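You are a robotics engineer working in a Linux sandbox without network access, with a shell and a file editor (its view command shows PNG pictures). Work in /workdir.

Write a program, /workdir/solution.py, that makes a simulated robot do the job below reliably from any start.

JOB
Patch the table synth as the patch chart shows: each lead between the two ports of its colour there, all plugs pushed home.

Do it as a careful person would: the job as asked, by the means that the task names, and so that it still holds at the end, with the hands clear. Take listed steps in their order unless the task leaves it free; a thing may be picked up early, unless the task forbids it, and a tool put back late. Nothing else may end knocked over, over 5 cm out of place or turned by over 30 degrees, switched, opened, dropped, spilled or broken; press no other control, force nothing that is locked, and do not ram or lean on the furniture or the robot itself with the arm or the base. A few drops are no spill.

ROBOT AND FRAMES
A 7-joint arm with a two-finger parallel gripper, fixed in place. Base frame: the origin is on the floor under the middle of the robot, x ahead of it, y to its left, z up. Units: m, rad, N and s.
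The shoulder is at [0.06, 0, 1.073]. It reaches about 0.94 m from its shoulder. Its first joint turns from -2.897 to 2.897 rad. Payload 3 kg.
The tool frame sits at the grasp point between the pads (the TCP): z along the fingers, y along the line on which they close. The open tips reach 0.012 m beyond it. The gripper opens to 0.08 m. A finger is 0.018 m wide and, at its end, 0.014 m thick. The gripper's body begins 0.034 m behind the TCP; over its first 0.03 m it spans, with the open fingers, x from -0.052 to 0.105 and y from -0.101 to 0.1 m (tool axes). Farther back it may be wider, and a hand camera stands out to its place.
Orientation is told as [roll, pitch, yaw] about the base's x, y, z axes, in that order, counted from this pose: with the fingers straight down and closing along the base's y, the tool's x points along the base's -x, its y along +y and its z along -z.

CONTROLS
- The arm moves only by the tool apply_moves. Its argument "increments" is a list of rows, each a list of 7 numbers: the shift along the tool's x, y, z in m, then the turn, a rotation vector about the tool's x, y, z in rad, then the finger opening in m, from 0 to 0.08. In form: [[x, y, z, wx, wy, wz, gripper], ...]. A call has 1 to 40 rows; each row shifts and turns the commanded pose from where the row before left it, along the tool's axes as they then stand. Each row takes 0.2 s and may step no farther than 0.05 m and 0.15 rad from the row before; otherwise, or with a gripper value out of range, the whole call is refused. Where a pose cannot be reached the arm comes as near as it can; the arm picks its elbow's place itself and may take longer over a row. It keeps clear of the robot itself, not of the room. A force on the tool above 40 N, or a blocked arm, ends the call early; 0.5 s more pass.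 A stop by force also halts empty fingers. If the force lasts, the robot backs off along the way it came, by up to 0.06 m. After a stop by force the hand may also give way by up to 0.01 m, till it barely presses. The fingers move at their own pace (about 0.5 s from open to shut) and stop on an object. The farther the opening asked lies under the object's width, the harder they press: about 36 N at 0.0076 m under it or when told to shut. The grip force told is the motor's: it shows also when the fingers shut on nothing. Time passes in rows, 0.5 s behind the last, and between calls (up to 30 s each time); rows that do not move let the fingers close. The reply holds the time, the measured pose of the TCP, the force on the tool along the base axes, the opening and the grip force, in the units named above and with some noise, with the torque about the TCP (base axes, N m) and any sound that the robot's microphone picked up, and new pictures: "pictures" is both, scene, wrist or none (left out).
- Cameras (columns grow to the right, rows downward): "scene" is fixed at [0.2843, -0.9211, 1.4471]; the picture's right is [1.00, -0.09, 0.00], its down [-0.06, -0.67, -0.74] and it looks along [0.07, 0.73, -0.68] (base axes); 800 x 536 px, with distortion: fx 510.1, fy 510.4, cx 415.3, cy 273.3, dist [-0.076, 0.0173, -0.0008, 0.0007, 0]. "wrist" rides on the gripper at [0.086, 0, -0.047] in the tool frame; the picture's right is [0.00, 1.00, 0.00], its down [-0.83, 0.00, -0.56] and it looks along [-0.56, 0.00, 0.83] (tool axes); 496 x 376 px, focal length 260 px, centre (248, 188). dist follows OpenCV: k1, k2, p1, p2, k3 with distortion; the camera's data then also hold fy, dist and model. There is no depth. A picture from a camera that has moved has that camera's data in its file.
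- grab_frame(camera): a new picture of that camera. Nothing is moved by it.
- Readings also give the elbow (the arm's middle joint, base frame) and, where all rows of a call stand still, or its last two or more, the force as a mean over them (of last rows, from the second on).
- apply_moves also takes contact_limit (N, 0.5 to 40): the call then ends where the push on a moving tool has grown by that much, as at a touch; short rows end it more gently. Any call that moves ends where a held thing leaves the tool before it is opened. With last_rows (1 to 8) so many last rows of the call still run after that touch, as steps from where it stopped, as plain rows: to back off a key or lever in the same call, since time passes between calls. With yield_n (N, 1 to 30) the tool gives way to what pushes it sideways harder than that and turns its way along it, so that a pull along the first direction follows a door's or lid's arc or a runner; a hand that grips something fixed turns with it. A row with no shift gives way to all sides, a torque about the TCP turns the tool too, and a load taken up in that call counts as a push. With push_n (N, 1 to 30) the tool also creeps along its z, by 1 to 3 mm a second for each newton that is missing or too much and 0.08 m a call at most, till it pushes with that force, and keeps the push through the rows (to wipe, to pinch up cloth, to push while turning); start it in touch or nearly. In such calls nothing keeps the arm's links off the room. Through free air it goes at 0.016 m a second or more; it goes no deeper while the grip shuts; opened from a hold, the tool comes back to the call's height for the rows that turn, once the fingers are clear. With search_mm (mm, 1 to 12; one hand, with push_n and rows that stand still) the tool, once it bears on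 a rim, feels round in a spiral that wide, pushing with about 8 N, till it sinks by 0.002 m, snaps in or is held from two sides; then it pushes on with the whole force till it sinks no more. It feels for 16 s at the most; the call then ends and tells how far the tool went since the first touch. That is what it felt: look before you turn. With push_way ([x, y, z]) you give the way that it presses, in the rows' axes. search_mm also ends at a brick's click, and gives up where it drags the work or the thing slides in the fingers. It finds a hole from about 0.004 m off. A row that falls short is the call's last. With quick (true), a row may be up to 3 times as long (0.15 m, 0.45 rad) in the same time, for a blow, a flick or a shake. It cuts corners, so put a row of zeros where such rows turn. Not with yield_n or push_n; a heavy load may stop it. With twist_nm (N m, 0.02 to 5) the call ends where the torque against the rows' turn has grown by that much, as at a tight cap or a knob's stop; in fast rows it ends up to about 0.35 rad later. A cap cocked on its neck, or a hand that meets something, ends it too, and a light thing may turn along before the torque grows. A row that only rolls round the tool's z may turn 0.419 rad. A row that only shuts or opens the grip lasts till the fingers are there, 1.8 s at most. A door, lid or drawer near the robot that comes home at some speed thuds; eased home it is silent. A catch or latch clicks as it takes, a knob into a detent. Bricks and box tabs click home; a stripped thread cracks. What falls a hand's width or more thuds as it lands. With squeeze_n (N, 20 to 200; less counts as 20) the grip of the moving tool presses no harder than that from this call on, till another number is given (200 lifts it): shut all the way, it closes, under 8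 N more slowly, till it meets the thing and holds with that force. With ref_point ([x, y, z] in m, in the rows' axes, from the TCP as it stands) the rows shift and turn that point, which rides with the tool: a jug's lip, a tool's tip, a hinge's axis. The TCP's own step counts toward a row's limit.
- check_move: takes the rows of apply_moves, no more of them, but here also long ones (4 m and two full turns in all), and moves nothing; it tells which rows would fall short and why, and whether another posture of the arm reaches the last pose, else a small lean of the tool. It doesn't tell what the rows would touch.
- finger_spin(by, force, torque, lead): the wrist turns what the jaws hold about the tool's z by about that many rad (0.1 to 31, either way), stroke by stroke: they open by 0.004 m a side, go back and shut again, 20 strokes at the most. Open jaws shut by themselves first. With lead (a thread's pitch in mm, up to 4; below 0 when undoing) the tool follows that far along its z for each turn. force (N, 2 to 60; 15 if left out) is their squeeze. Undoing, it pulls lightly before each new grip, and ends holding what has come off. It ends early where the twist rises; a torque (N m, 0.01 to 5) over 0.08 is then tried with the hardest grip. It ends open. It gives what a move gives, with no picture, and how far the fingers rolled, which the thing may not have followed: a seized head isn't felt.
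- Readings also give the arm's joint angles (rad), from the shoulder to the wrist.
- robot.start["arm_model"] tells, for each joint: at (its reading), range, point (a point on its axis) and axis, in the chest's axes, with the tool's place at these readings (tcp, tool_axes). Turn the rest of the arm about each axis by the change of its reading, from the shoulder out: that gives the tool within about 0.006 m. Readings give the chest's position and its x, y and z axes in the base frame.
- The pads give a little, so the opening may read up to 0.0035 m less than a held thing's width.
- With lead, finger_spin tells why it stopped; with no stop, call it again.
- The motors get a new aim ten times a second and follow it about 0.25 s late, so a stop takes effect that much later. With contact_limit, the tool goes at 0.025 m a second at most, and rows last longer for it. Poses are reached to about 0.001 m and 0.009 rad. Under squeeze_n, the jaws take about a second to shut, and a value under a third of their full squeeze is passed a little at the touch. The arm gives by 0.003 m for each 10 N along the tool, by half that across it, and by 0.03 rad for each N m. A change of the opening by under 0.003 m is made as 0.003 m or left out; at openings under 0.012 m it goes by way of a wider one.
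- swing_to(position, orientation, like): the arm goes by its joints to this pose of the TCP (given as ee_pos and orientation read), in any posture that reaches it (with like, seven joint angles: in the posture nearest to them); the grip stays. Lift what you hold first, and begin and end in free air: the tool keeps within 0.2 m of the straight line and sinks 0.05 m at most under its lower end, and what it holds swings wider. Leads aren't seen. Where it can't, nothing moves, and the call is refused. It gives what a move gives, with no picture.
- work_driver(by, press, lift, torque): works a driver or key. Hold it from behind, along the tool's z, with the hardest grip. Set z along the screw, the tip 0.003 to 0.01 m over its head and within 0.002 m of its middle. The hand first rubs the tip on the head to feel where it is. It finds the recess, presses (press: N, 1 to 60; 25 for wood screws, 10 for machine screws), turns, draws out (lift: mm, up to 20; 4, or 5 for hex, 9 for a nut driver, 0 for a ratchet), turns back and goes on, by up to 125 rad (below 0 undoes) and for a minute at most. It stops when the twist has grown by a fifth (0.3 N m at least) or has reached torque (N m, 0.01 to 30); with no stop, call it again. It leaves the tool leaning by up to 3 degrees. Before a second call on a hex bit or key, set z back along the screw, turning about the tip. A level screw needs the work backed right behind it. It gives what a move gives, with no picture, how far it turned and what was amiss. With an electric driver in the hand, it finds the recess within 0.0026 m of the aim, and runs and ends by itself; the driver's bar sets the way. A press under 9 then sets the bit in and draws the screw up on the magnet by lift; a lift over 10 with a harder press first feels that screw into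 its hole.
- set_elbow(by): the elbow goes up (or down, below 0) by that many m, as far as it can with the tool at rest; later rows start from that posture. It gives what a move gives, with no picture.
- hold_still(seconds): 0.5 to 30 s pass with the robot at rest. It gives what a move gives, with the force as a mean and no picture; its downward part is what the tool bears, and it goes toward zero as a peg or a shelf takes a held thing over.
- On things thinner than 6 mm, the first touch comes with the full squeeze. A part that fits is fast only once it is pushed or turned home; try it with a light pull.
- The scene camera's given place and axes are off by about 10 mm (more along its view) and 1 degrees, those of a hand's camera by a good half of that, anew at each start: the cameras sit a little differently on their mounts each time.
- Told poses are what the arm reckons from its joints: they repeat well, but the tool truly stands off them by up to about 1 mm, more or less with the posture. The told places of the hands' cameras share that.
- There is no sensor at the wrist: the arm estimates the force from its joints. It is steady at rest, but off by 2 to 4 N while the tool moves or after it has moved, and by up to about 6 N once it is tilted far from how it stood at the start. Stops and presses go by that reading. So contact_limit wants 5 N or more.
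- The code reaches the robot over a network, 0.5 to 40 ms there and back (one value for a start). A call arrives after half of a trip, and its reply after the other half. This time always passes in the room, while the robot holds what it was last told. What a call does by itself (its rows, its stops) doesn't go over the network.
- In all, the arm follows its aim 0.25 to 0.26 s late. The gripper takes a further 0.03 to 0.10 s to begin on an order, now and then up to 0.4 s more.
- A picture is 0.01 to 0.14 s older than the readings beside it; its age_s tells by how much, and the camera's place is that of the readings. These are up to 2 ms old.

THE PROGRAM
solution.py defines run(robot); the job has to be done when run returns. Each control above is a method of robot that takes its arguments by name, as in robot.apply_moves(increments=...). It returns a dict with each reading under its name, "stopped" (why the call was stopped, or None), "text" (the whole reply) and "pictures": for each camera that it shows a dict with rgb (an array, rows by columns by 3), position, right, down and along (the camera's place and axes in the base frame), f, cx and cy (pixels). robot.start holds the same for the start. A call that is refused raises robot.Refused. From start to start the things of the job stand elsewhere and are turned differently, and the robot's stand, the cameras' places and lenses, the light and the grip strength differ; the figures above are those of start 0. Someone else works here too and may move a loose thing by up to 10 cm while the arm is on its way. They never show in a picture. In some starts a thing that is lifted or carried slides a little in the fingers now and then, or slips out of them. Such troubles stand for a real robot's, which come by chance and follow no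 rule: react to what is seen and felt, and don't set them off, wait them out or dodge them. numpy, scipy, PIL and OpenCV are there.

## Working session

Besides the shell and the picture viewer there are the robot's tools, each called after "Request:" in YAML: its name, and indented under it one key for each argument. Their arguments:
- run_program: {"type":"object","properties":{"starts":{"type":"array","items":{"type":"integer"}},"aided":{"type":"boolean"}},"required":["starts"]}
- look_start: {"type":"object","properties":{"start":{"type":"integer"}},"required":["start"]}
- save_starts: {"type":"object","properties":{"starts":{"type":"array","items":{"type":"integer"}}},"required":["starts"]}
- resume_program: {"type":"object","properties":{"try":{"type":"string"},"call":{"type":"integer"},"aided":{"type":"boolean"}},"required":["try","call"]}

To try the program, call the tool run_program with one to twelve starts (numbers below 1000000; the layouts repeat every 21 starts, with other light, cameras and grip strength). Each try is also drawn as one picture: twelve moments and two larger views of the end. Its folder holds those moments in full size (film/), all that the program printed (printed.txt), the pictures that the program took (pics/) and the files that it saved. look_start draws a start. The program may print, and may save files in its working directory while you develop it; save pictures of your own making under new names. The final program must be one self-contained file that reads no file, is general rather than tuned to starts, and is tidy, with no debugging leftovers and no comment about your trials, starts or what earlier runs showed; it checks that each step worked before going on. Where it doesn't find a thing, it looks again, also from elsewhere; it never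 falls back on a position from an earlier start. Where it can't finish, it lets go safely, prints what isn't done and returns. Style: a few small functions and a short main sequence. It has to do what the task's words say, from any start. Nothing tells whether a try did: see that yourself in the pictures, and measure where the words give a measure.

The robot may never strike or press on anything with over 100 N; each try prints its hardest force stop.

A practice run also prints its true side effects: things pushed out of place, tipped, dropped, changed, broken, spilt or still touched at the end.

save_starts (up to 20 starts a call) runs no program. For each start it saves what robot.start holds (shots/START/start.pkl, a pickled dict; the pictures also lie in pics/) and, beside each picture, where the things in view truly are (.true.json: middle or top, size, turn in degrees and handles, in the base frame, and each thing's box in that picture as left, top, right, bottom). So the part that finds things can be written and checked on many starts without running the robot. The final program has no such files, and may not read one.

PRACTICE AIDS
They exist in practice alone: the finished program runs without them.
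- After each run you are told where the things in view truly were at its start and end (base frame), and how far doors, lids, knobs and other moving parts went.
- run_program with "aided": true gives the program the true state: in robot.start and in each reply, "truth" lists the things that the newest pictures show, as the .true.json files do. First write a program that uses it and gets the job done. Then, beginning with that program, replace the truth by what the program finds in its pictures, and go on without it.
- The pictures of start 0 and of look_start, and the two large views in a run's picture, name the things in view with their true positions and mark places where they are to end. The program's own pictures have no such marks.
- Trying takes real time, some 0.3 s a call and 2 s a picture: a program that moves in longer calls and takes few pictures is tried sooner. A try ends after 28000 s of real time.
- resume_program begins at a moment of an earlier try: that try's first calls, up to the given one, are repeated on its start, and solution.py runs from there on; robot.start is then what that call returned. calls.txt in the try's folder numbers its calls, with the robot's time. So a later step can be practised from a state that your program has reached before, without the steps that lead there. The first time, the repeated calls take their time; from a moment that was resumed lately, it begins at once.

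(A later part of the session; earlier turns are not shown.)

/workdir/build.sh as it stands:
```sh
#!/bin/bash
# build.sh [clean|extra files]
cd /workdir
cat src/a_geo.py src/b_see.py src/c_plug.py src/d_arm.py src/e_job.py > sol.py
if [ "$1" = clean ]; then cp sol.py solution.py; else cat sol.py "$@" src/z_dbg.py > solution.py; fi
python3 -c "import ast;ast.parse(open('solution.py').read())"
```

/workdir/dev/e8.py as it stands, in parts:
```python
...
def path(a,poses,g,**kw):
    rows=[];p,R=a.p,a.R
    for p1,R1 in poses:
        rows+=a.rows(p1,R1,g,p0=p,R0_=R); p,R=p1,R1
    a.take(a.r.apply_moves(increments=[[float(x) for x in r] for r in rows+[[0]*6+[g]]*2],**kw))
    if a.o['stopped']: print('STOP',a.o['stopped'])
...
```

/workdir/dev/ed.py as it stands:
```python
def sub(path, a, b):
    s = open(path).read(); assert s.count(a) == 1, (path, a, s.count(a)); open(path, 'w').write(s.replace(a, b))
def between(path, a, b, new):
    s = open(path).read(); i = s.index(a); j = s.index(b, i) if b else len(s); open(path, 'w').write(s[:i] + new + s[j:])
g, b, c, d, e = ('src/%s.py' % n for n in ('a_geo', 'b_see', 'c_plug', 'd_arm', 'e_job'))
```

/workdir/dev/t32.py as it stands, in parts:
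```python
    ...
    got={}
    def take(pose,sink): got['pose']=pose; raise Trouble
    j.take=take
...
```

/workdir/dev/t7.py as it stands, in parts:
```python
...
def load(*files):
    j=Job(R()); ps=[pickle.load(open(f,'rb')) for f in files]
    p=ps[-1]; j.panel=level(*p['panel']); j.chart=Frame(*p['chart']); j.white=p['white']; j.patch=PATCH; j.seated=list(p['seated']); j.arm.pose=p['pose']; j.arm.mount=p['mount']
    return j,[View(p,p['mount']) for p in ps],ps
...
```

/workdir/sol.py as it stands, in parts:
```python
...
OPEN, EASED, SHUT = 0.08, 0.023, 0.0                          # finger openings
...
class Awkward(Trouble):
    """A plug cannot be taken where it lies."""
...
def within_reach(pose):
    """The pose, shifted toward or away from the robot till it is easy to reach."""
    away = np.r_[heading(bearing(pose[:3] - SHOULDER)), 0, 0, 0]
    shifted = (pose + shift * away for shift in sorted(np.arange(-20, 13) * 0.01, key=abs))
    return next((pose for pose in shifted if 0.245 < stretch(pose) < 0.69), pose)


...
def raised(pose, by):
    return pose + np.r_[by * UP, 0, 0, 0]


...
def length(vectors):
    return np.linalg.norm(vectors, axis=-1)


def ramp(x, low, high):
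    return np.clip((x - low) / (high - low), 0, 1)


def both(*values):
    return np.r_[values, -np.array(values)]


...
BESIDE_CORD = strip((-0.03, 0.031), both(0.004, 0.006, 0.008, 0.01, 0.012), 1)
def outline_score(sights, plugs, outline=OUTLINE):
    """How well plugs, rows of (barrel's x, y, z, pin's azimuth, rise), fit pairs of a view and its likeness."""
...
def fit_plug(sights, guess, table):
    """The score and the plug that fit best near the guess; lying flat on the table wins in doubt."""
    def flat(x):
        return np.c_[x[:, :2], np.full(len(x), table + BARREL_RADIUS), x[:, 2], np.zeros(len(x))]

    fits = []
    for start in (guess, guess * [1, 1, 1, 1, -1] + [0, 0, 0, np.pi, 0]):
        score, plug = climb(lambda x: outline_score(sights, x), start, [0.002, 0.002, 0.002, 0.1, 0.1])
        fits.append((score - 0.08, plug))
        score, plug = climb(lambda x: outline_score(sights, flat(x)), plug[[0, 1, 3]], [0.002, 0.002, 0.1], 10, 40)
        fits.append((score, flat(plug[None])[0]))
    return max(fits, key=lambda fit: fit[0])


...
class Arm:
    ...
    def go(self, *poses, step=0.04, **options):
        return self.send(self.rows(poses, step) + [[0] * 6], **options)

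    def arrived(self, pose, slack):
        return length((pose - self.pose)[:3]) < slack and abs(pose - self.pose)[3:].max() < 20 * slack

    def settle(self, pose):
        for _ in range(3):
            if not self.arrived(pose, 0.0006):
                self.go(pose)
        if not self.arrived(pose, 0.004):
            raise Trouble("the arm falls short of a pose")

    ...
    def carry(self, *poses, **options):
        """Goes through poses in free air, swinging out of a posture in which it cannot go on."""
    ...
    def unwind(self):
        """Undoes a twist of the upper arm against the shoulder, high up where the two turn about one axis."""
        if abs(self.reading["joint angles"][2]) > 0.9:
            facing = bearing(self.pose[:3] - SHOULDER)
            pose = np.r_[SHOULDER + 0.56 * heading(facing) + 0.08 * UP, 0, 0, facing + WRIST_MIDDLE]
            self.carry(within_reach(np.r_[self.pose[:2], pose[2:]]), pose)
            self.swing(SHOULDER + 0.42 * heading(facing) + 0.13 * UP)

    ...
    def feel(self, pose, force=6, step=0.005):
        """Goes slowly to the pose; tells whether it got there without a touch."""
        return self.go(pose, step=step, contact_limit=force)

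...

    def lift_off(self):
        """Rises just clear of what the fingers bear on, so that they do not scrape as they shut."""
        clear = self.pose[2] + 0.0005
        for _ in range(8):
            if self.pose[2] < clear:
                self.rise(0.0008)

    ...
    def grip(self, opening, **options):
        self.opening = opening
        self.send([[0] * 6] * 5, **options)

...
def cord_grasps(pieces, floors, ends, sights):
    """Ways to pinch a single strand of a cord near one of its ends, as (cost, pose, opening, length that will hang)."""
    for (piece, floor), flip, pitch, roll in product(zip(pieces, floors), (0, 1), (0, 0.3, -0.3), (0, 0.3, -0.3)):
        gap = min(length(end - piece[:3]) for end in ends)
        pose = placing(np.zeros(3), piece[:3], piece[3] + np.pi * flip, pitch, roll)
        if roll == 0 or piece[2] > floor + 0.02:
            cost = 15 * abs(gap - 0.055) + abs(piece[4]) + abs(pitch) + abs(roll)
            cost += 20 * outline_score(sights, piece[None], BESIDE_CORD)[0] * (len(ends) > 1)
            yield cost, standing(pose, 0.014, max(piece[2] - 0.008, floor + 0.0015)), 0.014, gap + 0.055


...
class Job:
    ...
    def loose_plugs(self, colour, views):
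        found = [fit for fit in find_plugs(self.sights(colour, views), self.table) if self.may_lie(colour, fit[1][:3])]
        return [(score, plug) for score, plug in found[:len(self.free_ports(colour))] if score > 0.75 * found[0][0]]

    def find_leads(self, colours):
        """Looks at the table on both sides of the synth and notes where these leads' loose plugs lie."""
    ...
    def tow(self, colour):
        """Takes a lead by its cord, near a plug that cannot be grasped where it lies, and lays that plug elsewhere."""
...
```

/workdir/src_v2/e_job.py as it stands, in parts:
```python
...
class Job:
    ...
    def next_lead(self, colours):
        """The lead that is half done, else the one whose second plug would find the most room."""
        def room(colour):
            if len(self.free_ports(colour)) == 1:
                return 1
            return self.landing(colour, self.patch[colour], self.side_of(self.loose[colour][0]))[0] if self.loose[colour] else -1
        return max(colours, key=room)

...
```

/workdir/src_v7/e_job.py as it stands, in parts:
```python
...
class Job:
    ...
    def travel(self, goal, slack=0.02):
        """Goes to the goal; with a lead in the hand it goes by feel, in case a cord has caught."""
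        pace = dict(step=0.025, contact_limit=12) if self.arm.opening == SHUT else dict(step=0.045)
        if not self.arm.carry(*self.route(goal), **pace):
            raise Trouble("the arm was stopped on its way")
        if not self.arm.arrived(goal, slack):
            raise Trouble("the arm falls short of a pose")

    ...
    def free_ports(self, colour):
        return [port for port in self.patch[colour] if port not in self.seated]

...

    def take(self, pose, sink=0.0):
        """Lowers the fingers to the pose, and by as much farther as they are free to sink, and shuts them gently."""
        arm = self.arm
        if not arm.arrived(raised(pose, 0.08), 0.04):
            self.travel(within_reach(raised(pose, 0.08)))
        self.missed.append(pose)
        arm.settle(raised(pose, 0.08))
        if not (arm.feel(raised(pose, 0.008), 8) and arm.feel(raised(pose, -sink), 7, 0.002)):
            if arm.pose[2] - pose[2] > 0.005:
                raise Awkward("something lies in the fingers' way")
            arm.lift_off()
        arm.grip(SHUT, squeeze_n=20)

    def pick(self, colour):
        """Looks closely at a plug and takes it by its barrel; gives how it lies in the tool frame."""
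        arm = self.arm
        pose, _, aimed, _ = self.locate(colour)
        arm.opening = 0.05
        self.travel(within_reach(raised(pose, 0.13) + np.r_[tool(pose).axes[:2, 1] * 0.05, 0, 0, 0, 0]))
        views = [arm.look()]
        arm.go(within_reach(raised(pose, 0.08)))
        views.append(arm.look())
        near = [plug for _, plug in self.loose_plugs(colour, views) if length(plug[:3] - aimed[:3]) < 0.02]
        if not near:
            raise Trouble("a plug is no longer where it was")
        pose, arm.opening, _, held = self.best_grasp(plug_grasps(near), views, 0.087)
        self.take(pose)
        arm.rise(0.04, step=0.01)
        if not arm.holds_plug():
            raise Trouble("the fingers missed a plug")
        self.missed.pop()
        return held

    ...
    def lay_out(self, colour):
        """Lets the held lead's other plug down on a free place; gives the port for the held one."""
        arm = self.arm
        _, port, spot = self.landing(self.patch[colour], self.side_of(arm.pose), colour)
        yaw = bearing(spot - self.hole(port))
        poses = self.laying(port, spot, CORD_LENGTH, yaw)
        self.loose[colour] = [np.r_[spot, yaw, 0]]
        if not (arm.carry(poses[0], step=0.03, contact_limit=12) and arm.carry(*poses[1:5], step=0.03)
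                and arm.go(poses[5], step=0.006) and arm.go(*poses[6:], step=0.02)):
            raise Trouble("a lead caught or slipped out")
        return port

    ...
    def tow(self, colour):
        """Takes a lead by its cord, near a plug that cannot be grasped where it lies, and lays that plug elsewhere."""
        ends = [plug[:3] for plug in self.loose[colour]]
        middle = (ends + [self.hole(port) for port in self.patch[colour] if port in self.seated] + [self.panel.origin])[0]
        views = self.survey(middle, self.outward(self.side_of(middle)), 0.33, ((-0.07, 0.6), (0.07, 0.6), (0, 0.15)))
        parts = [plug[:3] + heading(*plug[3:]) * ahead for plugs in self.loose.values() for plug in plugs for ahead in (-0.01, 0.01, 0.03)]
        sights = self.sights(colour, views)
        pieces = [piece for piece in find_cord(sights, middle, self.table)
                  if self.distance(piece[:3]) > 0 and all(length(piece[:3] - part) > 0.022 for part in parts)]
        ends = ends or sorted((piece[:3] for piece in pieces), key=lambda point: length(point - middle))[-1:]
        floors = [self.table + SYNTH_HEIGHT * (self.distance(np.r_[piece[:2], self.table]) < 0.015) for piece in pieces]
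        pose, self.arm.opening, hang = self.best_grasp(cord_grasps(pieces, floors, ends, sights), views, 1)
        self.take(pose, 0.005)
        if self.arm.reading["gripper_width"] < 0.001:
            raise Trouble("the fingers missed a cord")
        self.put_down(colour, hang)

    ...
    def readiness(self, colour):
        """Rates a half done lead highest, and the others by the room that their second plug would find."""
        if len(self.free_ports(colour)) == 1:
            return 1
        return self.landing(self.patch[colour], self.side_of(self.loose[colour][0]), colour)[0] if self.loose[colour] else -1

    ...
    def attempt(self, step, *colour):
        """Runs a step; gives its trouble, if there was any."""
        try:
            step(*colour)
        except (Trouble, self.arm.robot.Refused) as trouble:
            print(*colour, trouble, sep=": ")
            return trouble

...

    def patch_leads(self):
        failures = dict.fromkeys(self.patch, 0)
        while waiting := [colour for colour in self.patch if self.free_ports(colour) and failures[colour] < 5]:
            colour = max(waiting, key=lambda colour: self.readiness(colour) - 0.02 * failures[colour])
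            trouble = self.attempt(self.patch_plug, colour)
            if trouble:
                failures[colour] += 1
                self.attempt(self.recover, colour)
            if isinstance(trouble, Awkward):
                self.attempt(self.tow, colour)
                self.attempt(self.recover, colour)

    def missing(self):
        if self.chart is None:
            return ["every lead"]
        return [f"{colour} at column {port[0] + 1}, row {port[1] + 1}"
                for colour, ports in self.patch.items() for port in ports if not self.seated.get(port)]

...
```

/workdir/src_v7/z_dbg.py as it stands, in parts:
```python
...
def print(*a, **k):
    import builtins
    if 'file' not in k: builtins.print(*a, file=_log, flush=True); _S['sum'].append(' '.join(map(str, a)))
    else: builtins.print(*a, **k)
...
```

```bash
cd /workdir && sed -n 262,274p src/e_job.py && python3 - <<'EOF'
import sys; sys.path.insert(0,'dev')
from ed import *
sub(c,"fits.append((score - 0.08, plug))","fits.append((score - 0.08 - 0.1 * ramp(plug[2] - table, 0.017, 0.047), plug))")
sub(e,"if length(plug[:3] - aimed[:3]) < 0.02]","if length(plug[:2] - aimed[:2]) < 0.02]")
sub(d,"""            cost += 20 * outline_score(sights, piece[None], BESIDE_CORD)[0] * (len(ends) > 1)
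""","""            if len(ends) > 1:
                cost += 20 * outline_score(sights, piece[None], BESIDE_CORD)[0] + 4 * ramp(piece[2] - floor, 0.02, 0.05)
""")
sub(d,"[2]) > 0.9:","[2]) > 0.55:")
sub(d,'''    def lift_off(self):
        """Rises just clear of what the fingers bear on, so that they do not scrape as they shut."""
        clear = self.pose[2] + 0.0005
''','''    def lift_off(self, gap):
        """Rises just clear of what the fingers may bear on, so that they do not scrape as they shut."""
        clear = self.pose[2] + gap
''')
between(e,"    def take(self, pose, sink=0.0):","    def pick(",'''    def take(self, pose, sink=0.0015, gap=0.001):
        """Lowers the fingers to the pose, lets them sink farther as they are free to, and shuts them gently a gap higher."""
        arm = self.arm
        if not arm.arrived(raised(pose, 0.08), 0.04):
            self.travel(within_reach(raised(pose, 0.08)))
        self.missed.append(pose)
        arm.settle(raised(pose, 0.08))
        if arm.feel(raised(pose, 0.008), 8):
            arm.feel(raised(pose, -sink), 7, 0.002)
        if arm.pose[2] - pose[2] > 0.005:
            raise Awkward("something lies in the fingers' way")
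        arm.lift_off(gap)
        arm.grip(SHUT, squeeze_n=20)

''')
sub(e,"self.take(pose, 0.005)","self.take(pose, 0.005, 0.0005)")
sub(e,"arm.carry(poses[0], step=0.03, contact_limit=12)","arm.carry(*poses[:1], step=0.03, contact_limit=12)")
sub(e,"arm.go(poses[5], step=0.006)","arm.go(*poses[5:6], step=0.006)")
between(e,"    def patch_leads(self):","    def missing(",'''    def next_lead(self, failures):
        waiting = [colour for colour in self.patch if self.free_ports(colour) and failures[colour] < 6]
        return max(waiting, key=lambda colour: self.readiness(colour) - 0.1 * failures[colour], default=None)

    def patch_leads(self):
        """Goes through the leads; one that lies awkwardly waits till the others have made room, and is then towed free."""
        failures = dict.fromkeys(self.patch, 0)
        while colour := self.next_lead(failures):
            trouble = self.attempt(self.patch_plug, colour)
            if trouble:
                failures[colour] += 1
                self.attempt(self.recover, colour)
            if isinstance(trouble, Awkward) and (failures[colour] > 1 or self.next_lead(failures) == colour):
                self.attempt(self.tow, colour)
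                self.attempt(self.recover, colour)

''')
EOF
sed -i 's/def take(pose,sink)/def take(pose,*sink)/' dev/t32.py; ./build.sh; ls runs/035_start47/*tow* runs/035_start79/*tow* runs/035_start69/*tow*
```

```text
            angle = first + (np.pi / 2 - first) * done
            place = spot - inward * (PIN_RADIUS * np.sin(angle) + TO_TIP * np.cos(angle)) + UP * TO_TIP * np.sin(angle)
            held = point * [1 - done, 0, 1] - [CREEP * facing * done, 0, 0]
            poses.append(placing(held, place, bearing(-facing * inward), facing * (dip - first) * (1 - done)))
        return [poses[0] - np.r_[0.007 * inward, 0, 0, 0]] + poses

    def meet_wall(self, side, point, way):
        """Lowers the held plug in front of a free stretch of an end wall; gives the arc that turns it there."""
        here, rated = self.panel.into(self.arm.pose[:3]), []
        for x in np.arange(-0.055, 0.12, 0.007):
            poses = self.arc(x, side, point, way)
            room = min(self.distance(tool(pose).out(HAND)).min() for pose in poses[:6:2])
            if room > 0.004:
runs/035_start47/066_tow.pkl
runs/035_start47/067_tow.pkl
runs/035_start47/068_tow.pkl
runs/035_start47/095_tow.pkl
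runs/035_start47/096_tow.pkl
runs/035_start47/097_tow.pkl
runs/035_start47/138_tow.pkl
runs/035_start47/139_tow.pkl
runs/035_start47/140_tow.pkl
runs/035_start69/024_tow.pkl
runs/035_start69/025_tow.pkl
runs/035_start69/026_tow.pkl
runs/035_start69/073_tow.pkl
runs/035_start69/074_tow.pkl
runs/035_start69/075_tow.pkl
runs/035_start69/108_tow.pkl
runs/035_start69/109_tow.pkl
runs/035_start69/110_tow.pkl
runs/035_start69/129_tow.pkl
runs/035_start69/130_tow.pkl
runs/035_start69/131_tow.pkl
runs/035_start69/192_tow.pkl
runs/035_start69/193_tow.pkl
runs/035_start69/194_tow.pkl
runs/035_start79/100_tow.pkl
runs/035_start79/101_tow.pkl
runs/035_start79/102_tow.pkl
runs/035_start79/143_tow.pkl
runs/035_start79/144_tow.pkl
runs/035_start79/145_tow.pkl
```

```bash
cd /workdir && python3 dev/t32.py runs/035_start47/066 runs/035_start47/095 runs/035_start47/138 runs/035_start79/100 runs/035_start79/143 runs/035_start69/024 runs/035_start69/073 runs/035_start69/192 2>&1 | tail -5
cat > dev/t40.py <<'EOF'
import sys; sys.path.insert(0,'dev')
from t7 import *
for d,n in (('035_start74',95),('035_start74',97),('035_start74',106),('035_start74',108),('035_start51',95),('035_start51',97)):
    j,V,ps=load(*[glob.glob(f'runs/{d}/{k:03d}*.pkl')[0] for k in (n,n+1)])
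    print(d,n,j.loose_plugs('yellow',V),[t['centre'] for t in ps[0]['truth'] if 'yellow' in t['name'] and 'plug' in t['name']])
EOF
python3 dev/t40.py
```

```text
035_start74 95 [(0.8170251409106628, array([ 0.553, -0.017,  0.736,  2.081,  0.   ])), (0.7922195902944543, array([ 0.584, -0.   ,  0.736,  2.081,  0.   ]))] [[0.549, -0.008, 0.737], [0.58, 0.009, 0.737]]
035_start74 97 [(0.8719351777810338, array([ 0.555, -0.018,  0.736,  2.053,  0.   ])), (0.8592062655326543, array([ 0.586, -0.002,  0.736,  2.076,  0.   ]))] [[0.549, -0.008, 0.737], [0.58, 0.009, 0.737]]
035_start74 106 [(0.811862822307952, array([ 0.554, -0.017,  0.736,  2.061,  0.   ])), (0.7872442216232485, array([ 0.585, -0.   ,  0.736,  2.081,  0.   ]))] [[0.549, -0.008, 0.737], [0.58, 0.009, 0.737]]
035_start74 108 [(0.872612094945635, array([ 0.555, -0.018,  0.736,  2.05 ,  0.   ])), (0.8437353398322196, array([ 0.586, -0.002,  0.736,  2.078,  0.   ]))] [[0.549, -0.008, 0.737], [0.58, 0.009, 0.737]]
035_start51 95 [(0.7950642290381382, array([ 0.406, -0.144,  0.736,  1.209,  0.   ])), (0.7873983918769489, array([ 0.44 , -0.157,  0.736,  1.218,  0.   ]))] [[0.409, -0.134, 0.737], [0.443, -0.147, 0.737]]
035_start51 97 [(0.884585904573105, array([ 0.405, -0.146,  0.736,  1.211,  0.   ])), (0.8586939701219343, array([ 0.439, -0.158,  0.736,  1.201,  0.   ]))] [[0.409, -0.134, 0.737], [0.443, -0.147, 0.737]]
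```

View /workdir/v/a.png

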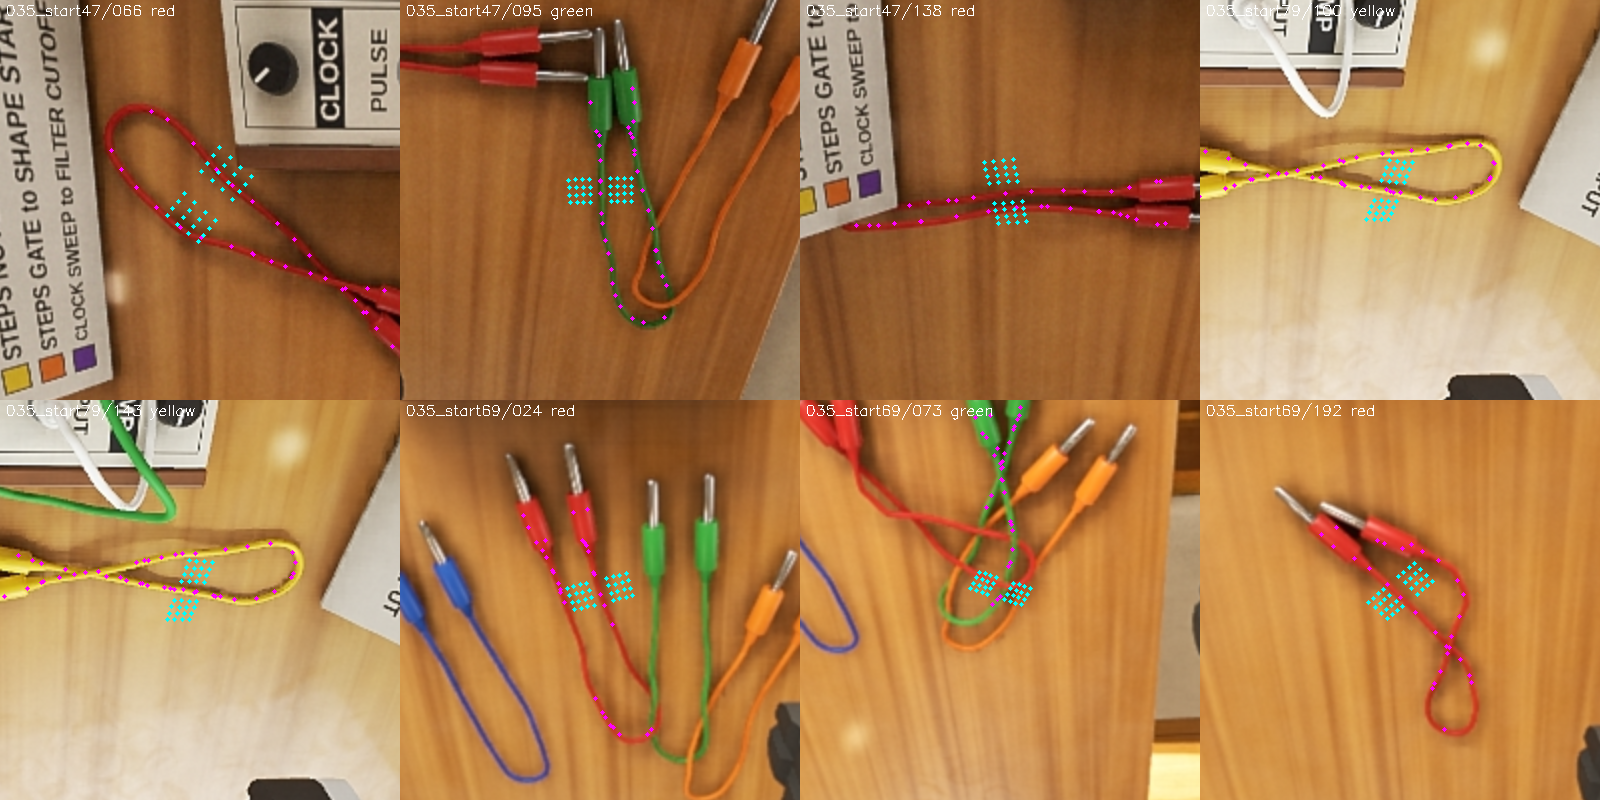

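```bash
cd /workdir && python3 - <<'EOF'
import sys; sys.path.insert(0,'dev')
from ed import *
sub(d,"4 * ramp(piece[2] - floor, 0.02, 0.05)","4 * ramp(piece[2] - min(floors), 0.02, 0.05)")
EOF
./build.sh; python3 dev/t32.py runs/035_start47/066 runs/035_start69/108 runs/035_start69/129 2>&1 | tail -5; cp -r src src_v8
```

```text
(no output)
```

View /workdir/v/a.png

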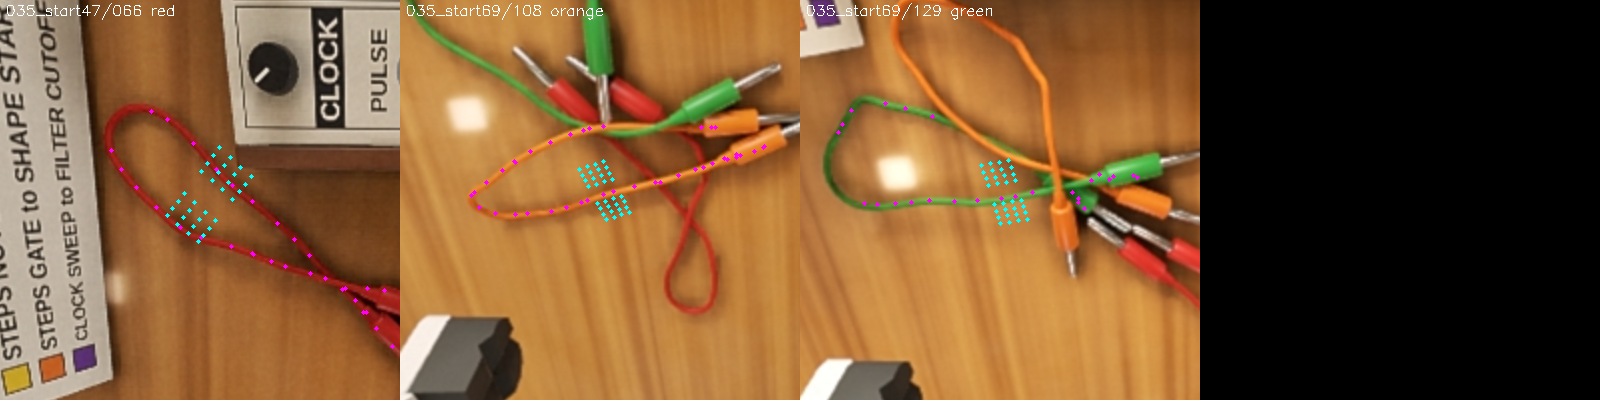

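```bash
cd /workdir && cat > dev/t41.py <<'EOF'
import sys,re; sys.path.insert(0,'dev')
from t7 import *
import sol
for f in sys.argv[1:]:
    d,n=f.rsplit('/',1); n=int(n[:3])
    j,V,ps=load(*[glob.glob(f'{d}/{k:03d}*.pkl')[0] for k in (n,n+1,n+2)]); c=ps[0]['colour']
    j2,V2,_=load(*[glob.glob(f'{d}/{k:03d}*.pkl')[0] for k in range(n-4,n)])
    it=iter([V2[:2],V2[2:],V]); j.survey=lambda *a: next(it)
    j.find_leads(list(filter(j.free_ports,j.patch)))
    got={}
    def take(pose,*sink): got['pose']=pose; raise Trouble
    j.take=take
    cg=sol.cord_grasps
    def f2(p,fl,*a): got['p']=p; got['f']=fl; return cg(p,fl,*a)
    sol.cord_grasps=f2
    try: j.tow(c)
    except Trouble as e: pass
    sol.cord_grasps=cg
    k=np.argmin([length(p[:2]-got['pose'][:2]) for p in got['p']])
    print(f,got['pose'],got['p'][k],got['f'][k], 'max z', max(p[2] for p in got['p']))
EOF
python3 dev/t41.py runs/035_start47/066 runs/035_start79/100; grep -A3 "pic 102_tow" runs/035_start79/log.txt | cut -c1-200
```

```text
runs/035_start47/066 [0.265 0.603 0.787 0.    0.    3.288] [0.265 0.603 0.733 0.147 0.01 ] 0.7739096585229346 max z 0.7656650340864752
runs/035_start79/100 [0.696 0.085 0.746 0.    0.3   0.57 ] [ 0.696  0.085  0.734 -2.571  0.045] 0.7304484975936251 max z 0.7889660662736773
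  pic 102_tow
> best_grasp [<generator object cord_grasps at 0x7f1d977ad0c0>, [V, V, V], 1] call 519 t 1304.3 q [0.218, 0.028, -0.157, 2.267, 0.148, 0.953, 0.777]
< best_grasp [[0.661  0.0859 0.7876 0.     0.     0.814 ], 0.0140, 0.1667] cpu 0.9
> take [[0.661  0.0859 0.7876 0.     0.     0.814 ], 0.0050] call 520 t 1304.3 q [0.218, 0.028, -0.157, 2.267, 0.148, 0.953, 0.777]
```

```bash
cd /workdir && python3 - <<'EOF'
import sys; sys.path.insert(0,'dev')
from ed import *
sub(d,"        if roll == 0 or piece[2] > floor + 0.02:","        if piece[2] - floor > (0.02 if roll else -0.005):")
EOF
./build.sh; python3 dev/t41.py runs/035_start47/066 runs/035_start79/100; rm -rf src_v8; cp -r src src_v8; python3 -c "
for s in (46,47,79,64,51,65,69,71,74,80): print(s, s%21, end='; ')"
```

```text
runs/035_start47/066 [0.178 0.586 0.758 0.    0.    3.622] [ 0.178  0.586  0.754 -2.661  0.962] 0.7289096585229345 max z 0.7656650340864752
runs/035_start79/100 [0.696 0.085 0.746 0.    0.3   0.57 ] [ 0.696  0.085  0.734 -2.571  0.045] 0.7304484975936251 max z 0.7889660662736773
46 4; 47 5; 79 16; 64 1; 51 9; 65 2; 69 6; 71 8; 74 11; 80 17; 
```

```bash
cd /workdir && python3 dev/t32.py runs/035_start47/066 && sed -i 's/^    print(f,got/    for p,fl in zip(got["p"],got["f"]): print(p,round(fl,3), round(j.clearance(standing(placing(np.zeros(3),p[:3],p[3]),0.014,0.73),0.014),3), round(j.clearance(standing(placing(np.zeros(3),p[:3],p[3]+np.pi),0.014,0.73),0.014),3))\n    print(f,got/' dev/t41.py && python3 dev/t41.py runs/035_start47/066
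```

```text
[ 0.308  0.645  0.733 -0.198  0.042] 0.774 -0.057 -0.057
[ 0.236  0.597  0.734 -2.963  0.152] 0.729 -0.002 -0.002
[ 0.267  0.642  0.735 -2.804  0.084] 0.729 -0.034 -0.003
[ 0.256  0.636  0.736  0.621 -0.211] 0.729 -0.002 -0.028
[ 0.317  0.642  0.733 -1.037  0.826] 0.774 -0.065 -0.065
[0.265 0.603 0.733 0.147 0.01 ] 0.774 -0.003 -0.003
[ 0.297  0.646  0.732 -3.158 -0.011] 0.774 -0.044 -0.044
[ 0.283  0.645  0.733 -3.024  0.075] 0.729 -0.037 -0.028
[ 0.222  0.612  0.74  -2.576  0.021] 0.729 -0.002 -0.002
[ 0.253  0.601  0.733 -2.901 -0.006] 0.729 -0.003 -0.003
[ 0.309  0.607  0.732 -2.825  0.028] 0.729 -0.039 -0.01
[ 0.242  0.625  0.738  0.643 -0.106] 0.729 -0.002 -0.013
[0.317 0.611 0.732 0.658 0.272] 0.729 0.002 -0.051
[0.196 0.595 0.739 0.507 0.352] 0.729 0.002 0.002
[ 0.223  0.596  0.735 -3.058 -0.065] 0.729 0.002 0.002
[ 0.211  0.595  0.735  3.177 -0.003] 0.729 0.002 0.002
[ 0.293  0.605  0.732 -3.137 -0.204] 0.729 -0.016 -0.016
[0.203 0.6   0.74  0.619 0.157] 0.729 -0.002 -0.002
[ 0.184  0.592  0.737 -3.011 -0.034] 0.729 0.002 0.002
[ 0.277  0.604  0.733  0.039 -0.034] 0.729 -0.004 -0.004
[0.231 0.618 0.739 0.55  0.035] 0.729 -0.002 -0.002
[ 0.185  0.589  0.742 -2.622  0.663] 0.729 0.002 0.002
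[ 0.172  0.583  0.766 -2.646  1.14 ] 0.729 0.002 0.002
[ 0.178  0.586  0.754 -2.661  0.962] 0.729 0.002 0.002
[ 0.231  0.618  0.74   0.552 -0.07 ] 0.729 -0.002 -0.002
[ 0.215  0.608  0.741 -2.565  0.036] 0.729 -0.002 -0.002
runs/035_start47/066 [0.178 0.586 0.758 0.    0.    3.622] [ 0.178  0.586  0.754 -2.661  0.962] 0.7289096585229345 max z 0.7656650340864752
```

View /workdir/v/a.png

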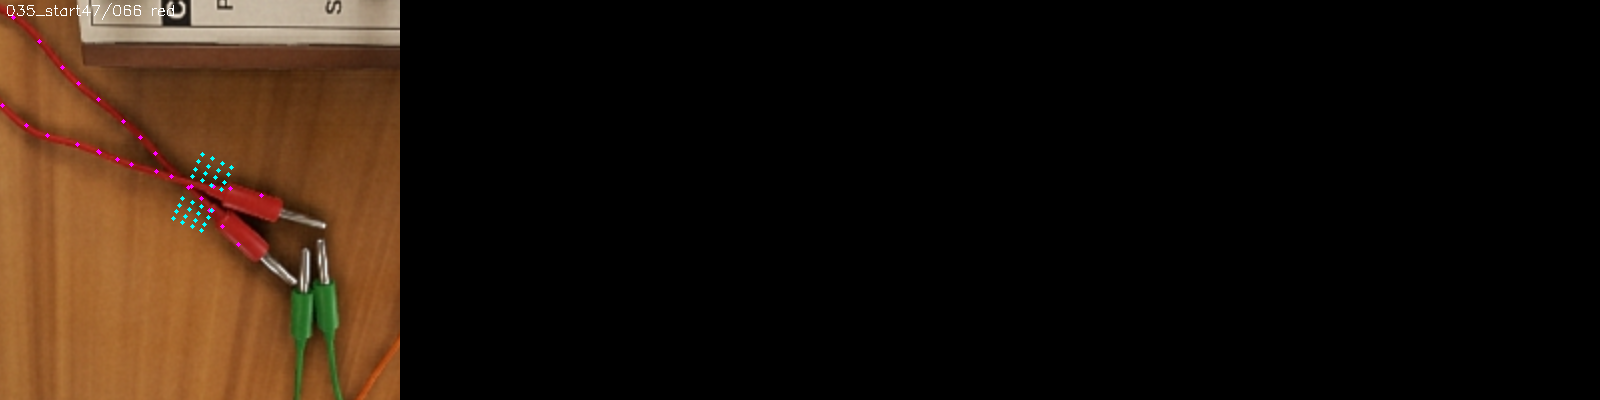

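```bash
cd /workdir && python3 - <<'EOF'
import sys; sys.path.insert(0,'dev')
from ed import *
sub(d,"(0.02 if roll else -0.005):","(0.02 if abs(roll) > 0.1 else -0.005):")
sub(d,"(0, 0.3, -0.3), (0, 0.3, -0.3)):","(0, 0.3, -0.3), (0, *both(0.06, 0.3))):")
EOF
./build.sh; python3 dev/t41.py runs/035_start47/066 runs/035_start79/100 runs/035_start47/138 runs/035_start47/095| grep runs; rm -rf src_v8; cp -r src src_v8
```

```text
runs/035_start47/066 [0.223 0.593 0.744 0.06  0.    3.225] [ 0.223  0.596  0.735 -3.058 -0.065] 0.7289096585229345 max z 0.7656650340864752
runs/035_start79/100 [0.696 0.085 0.746 0.    0.3   0.57 ] [ 0.696  0.085  0.734 -2.571  0.045] 0.7304484975936251 max z 0.7889660662736773
runs/035_start47/138 [0.203 0.705 0.742 0.    0.    0.95 ] [0.203 0.705 0.736 0.95  0.285] 0.7289096585229345 max z 0.7680400384124514
runs/035_start47/095 [0.021 0.627 0.742 0.    0.    2.518] [ 0.021  0.627  0.734  2.518 -0.126] 0.7289096585229345 max z 0.7379427027618046
```

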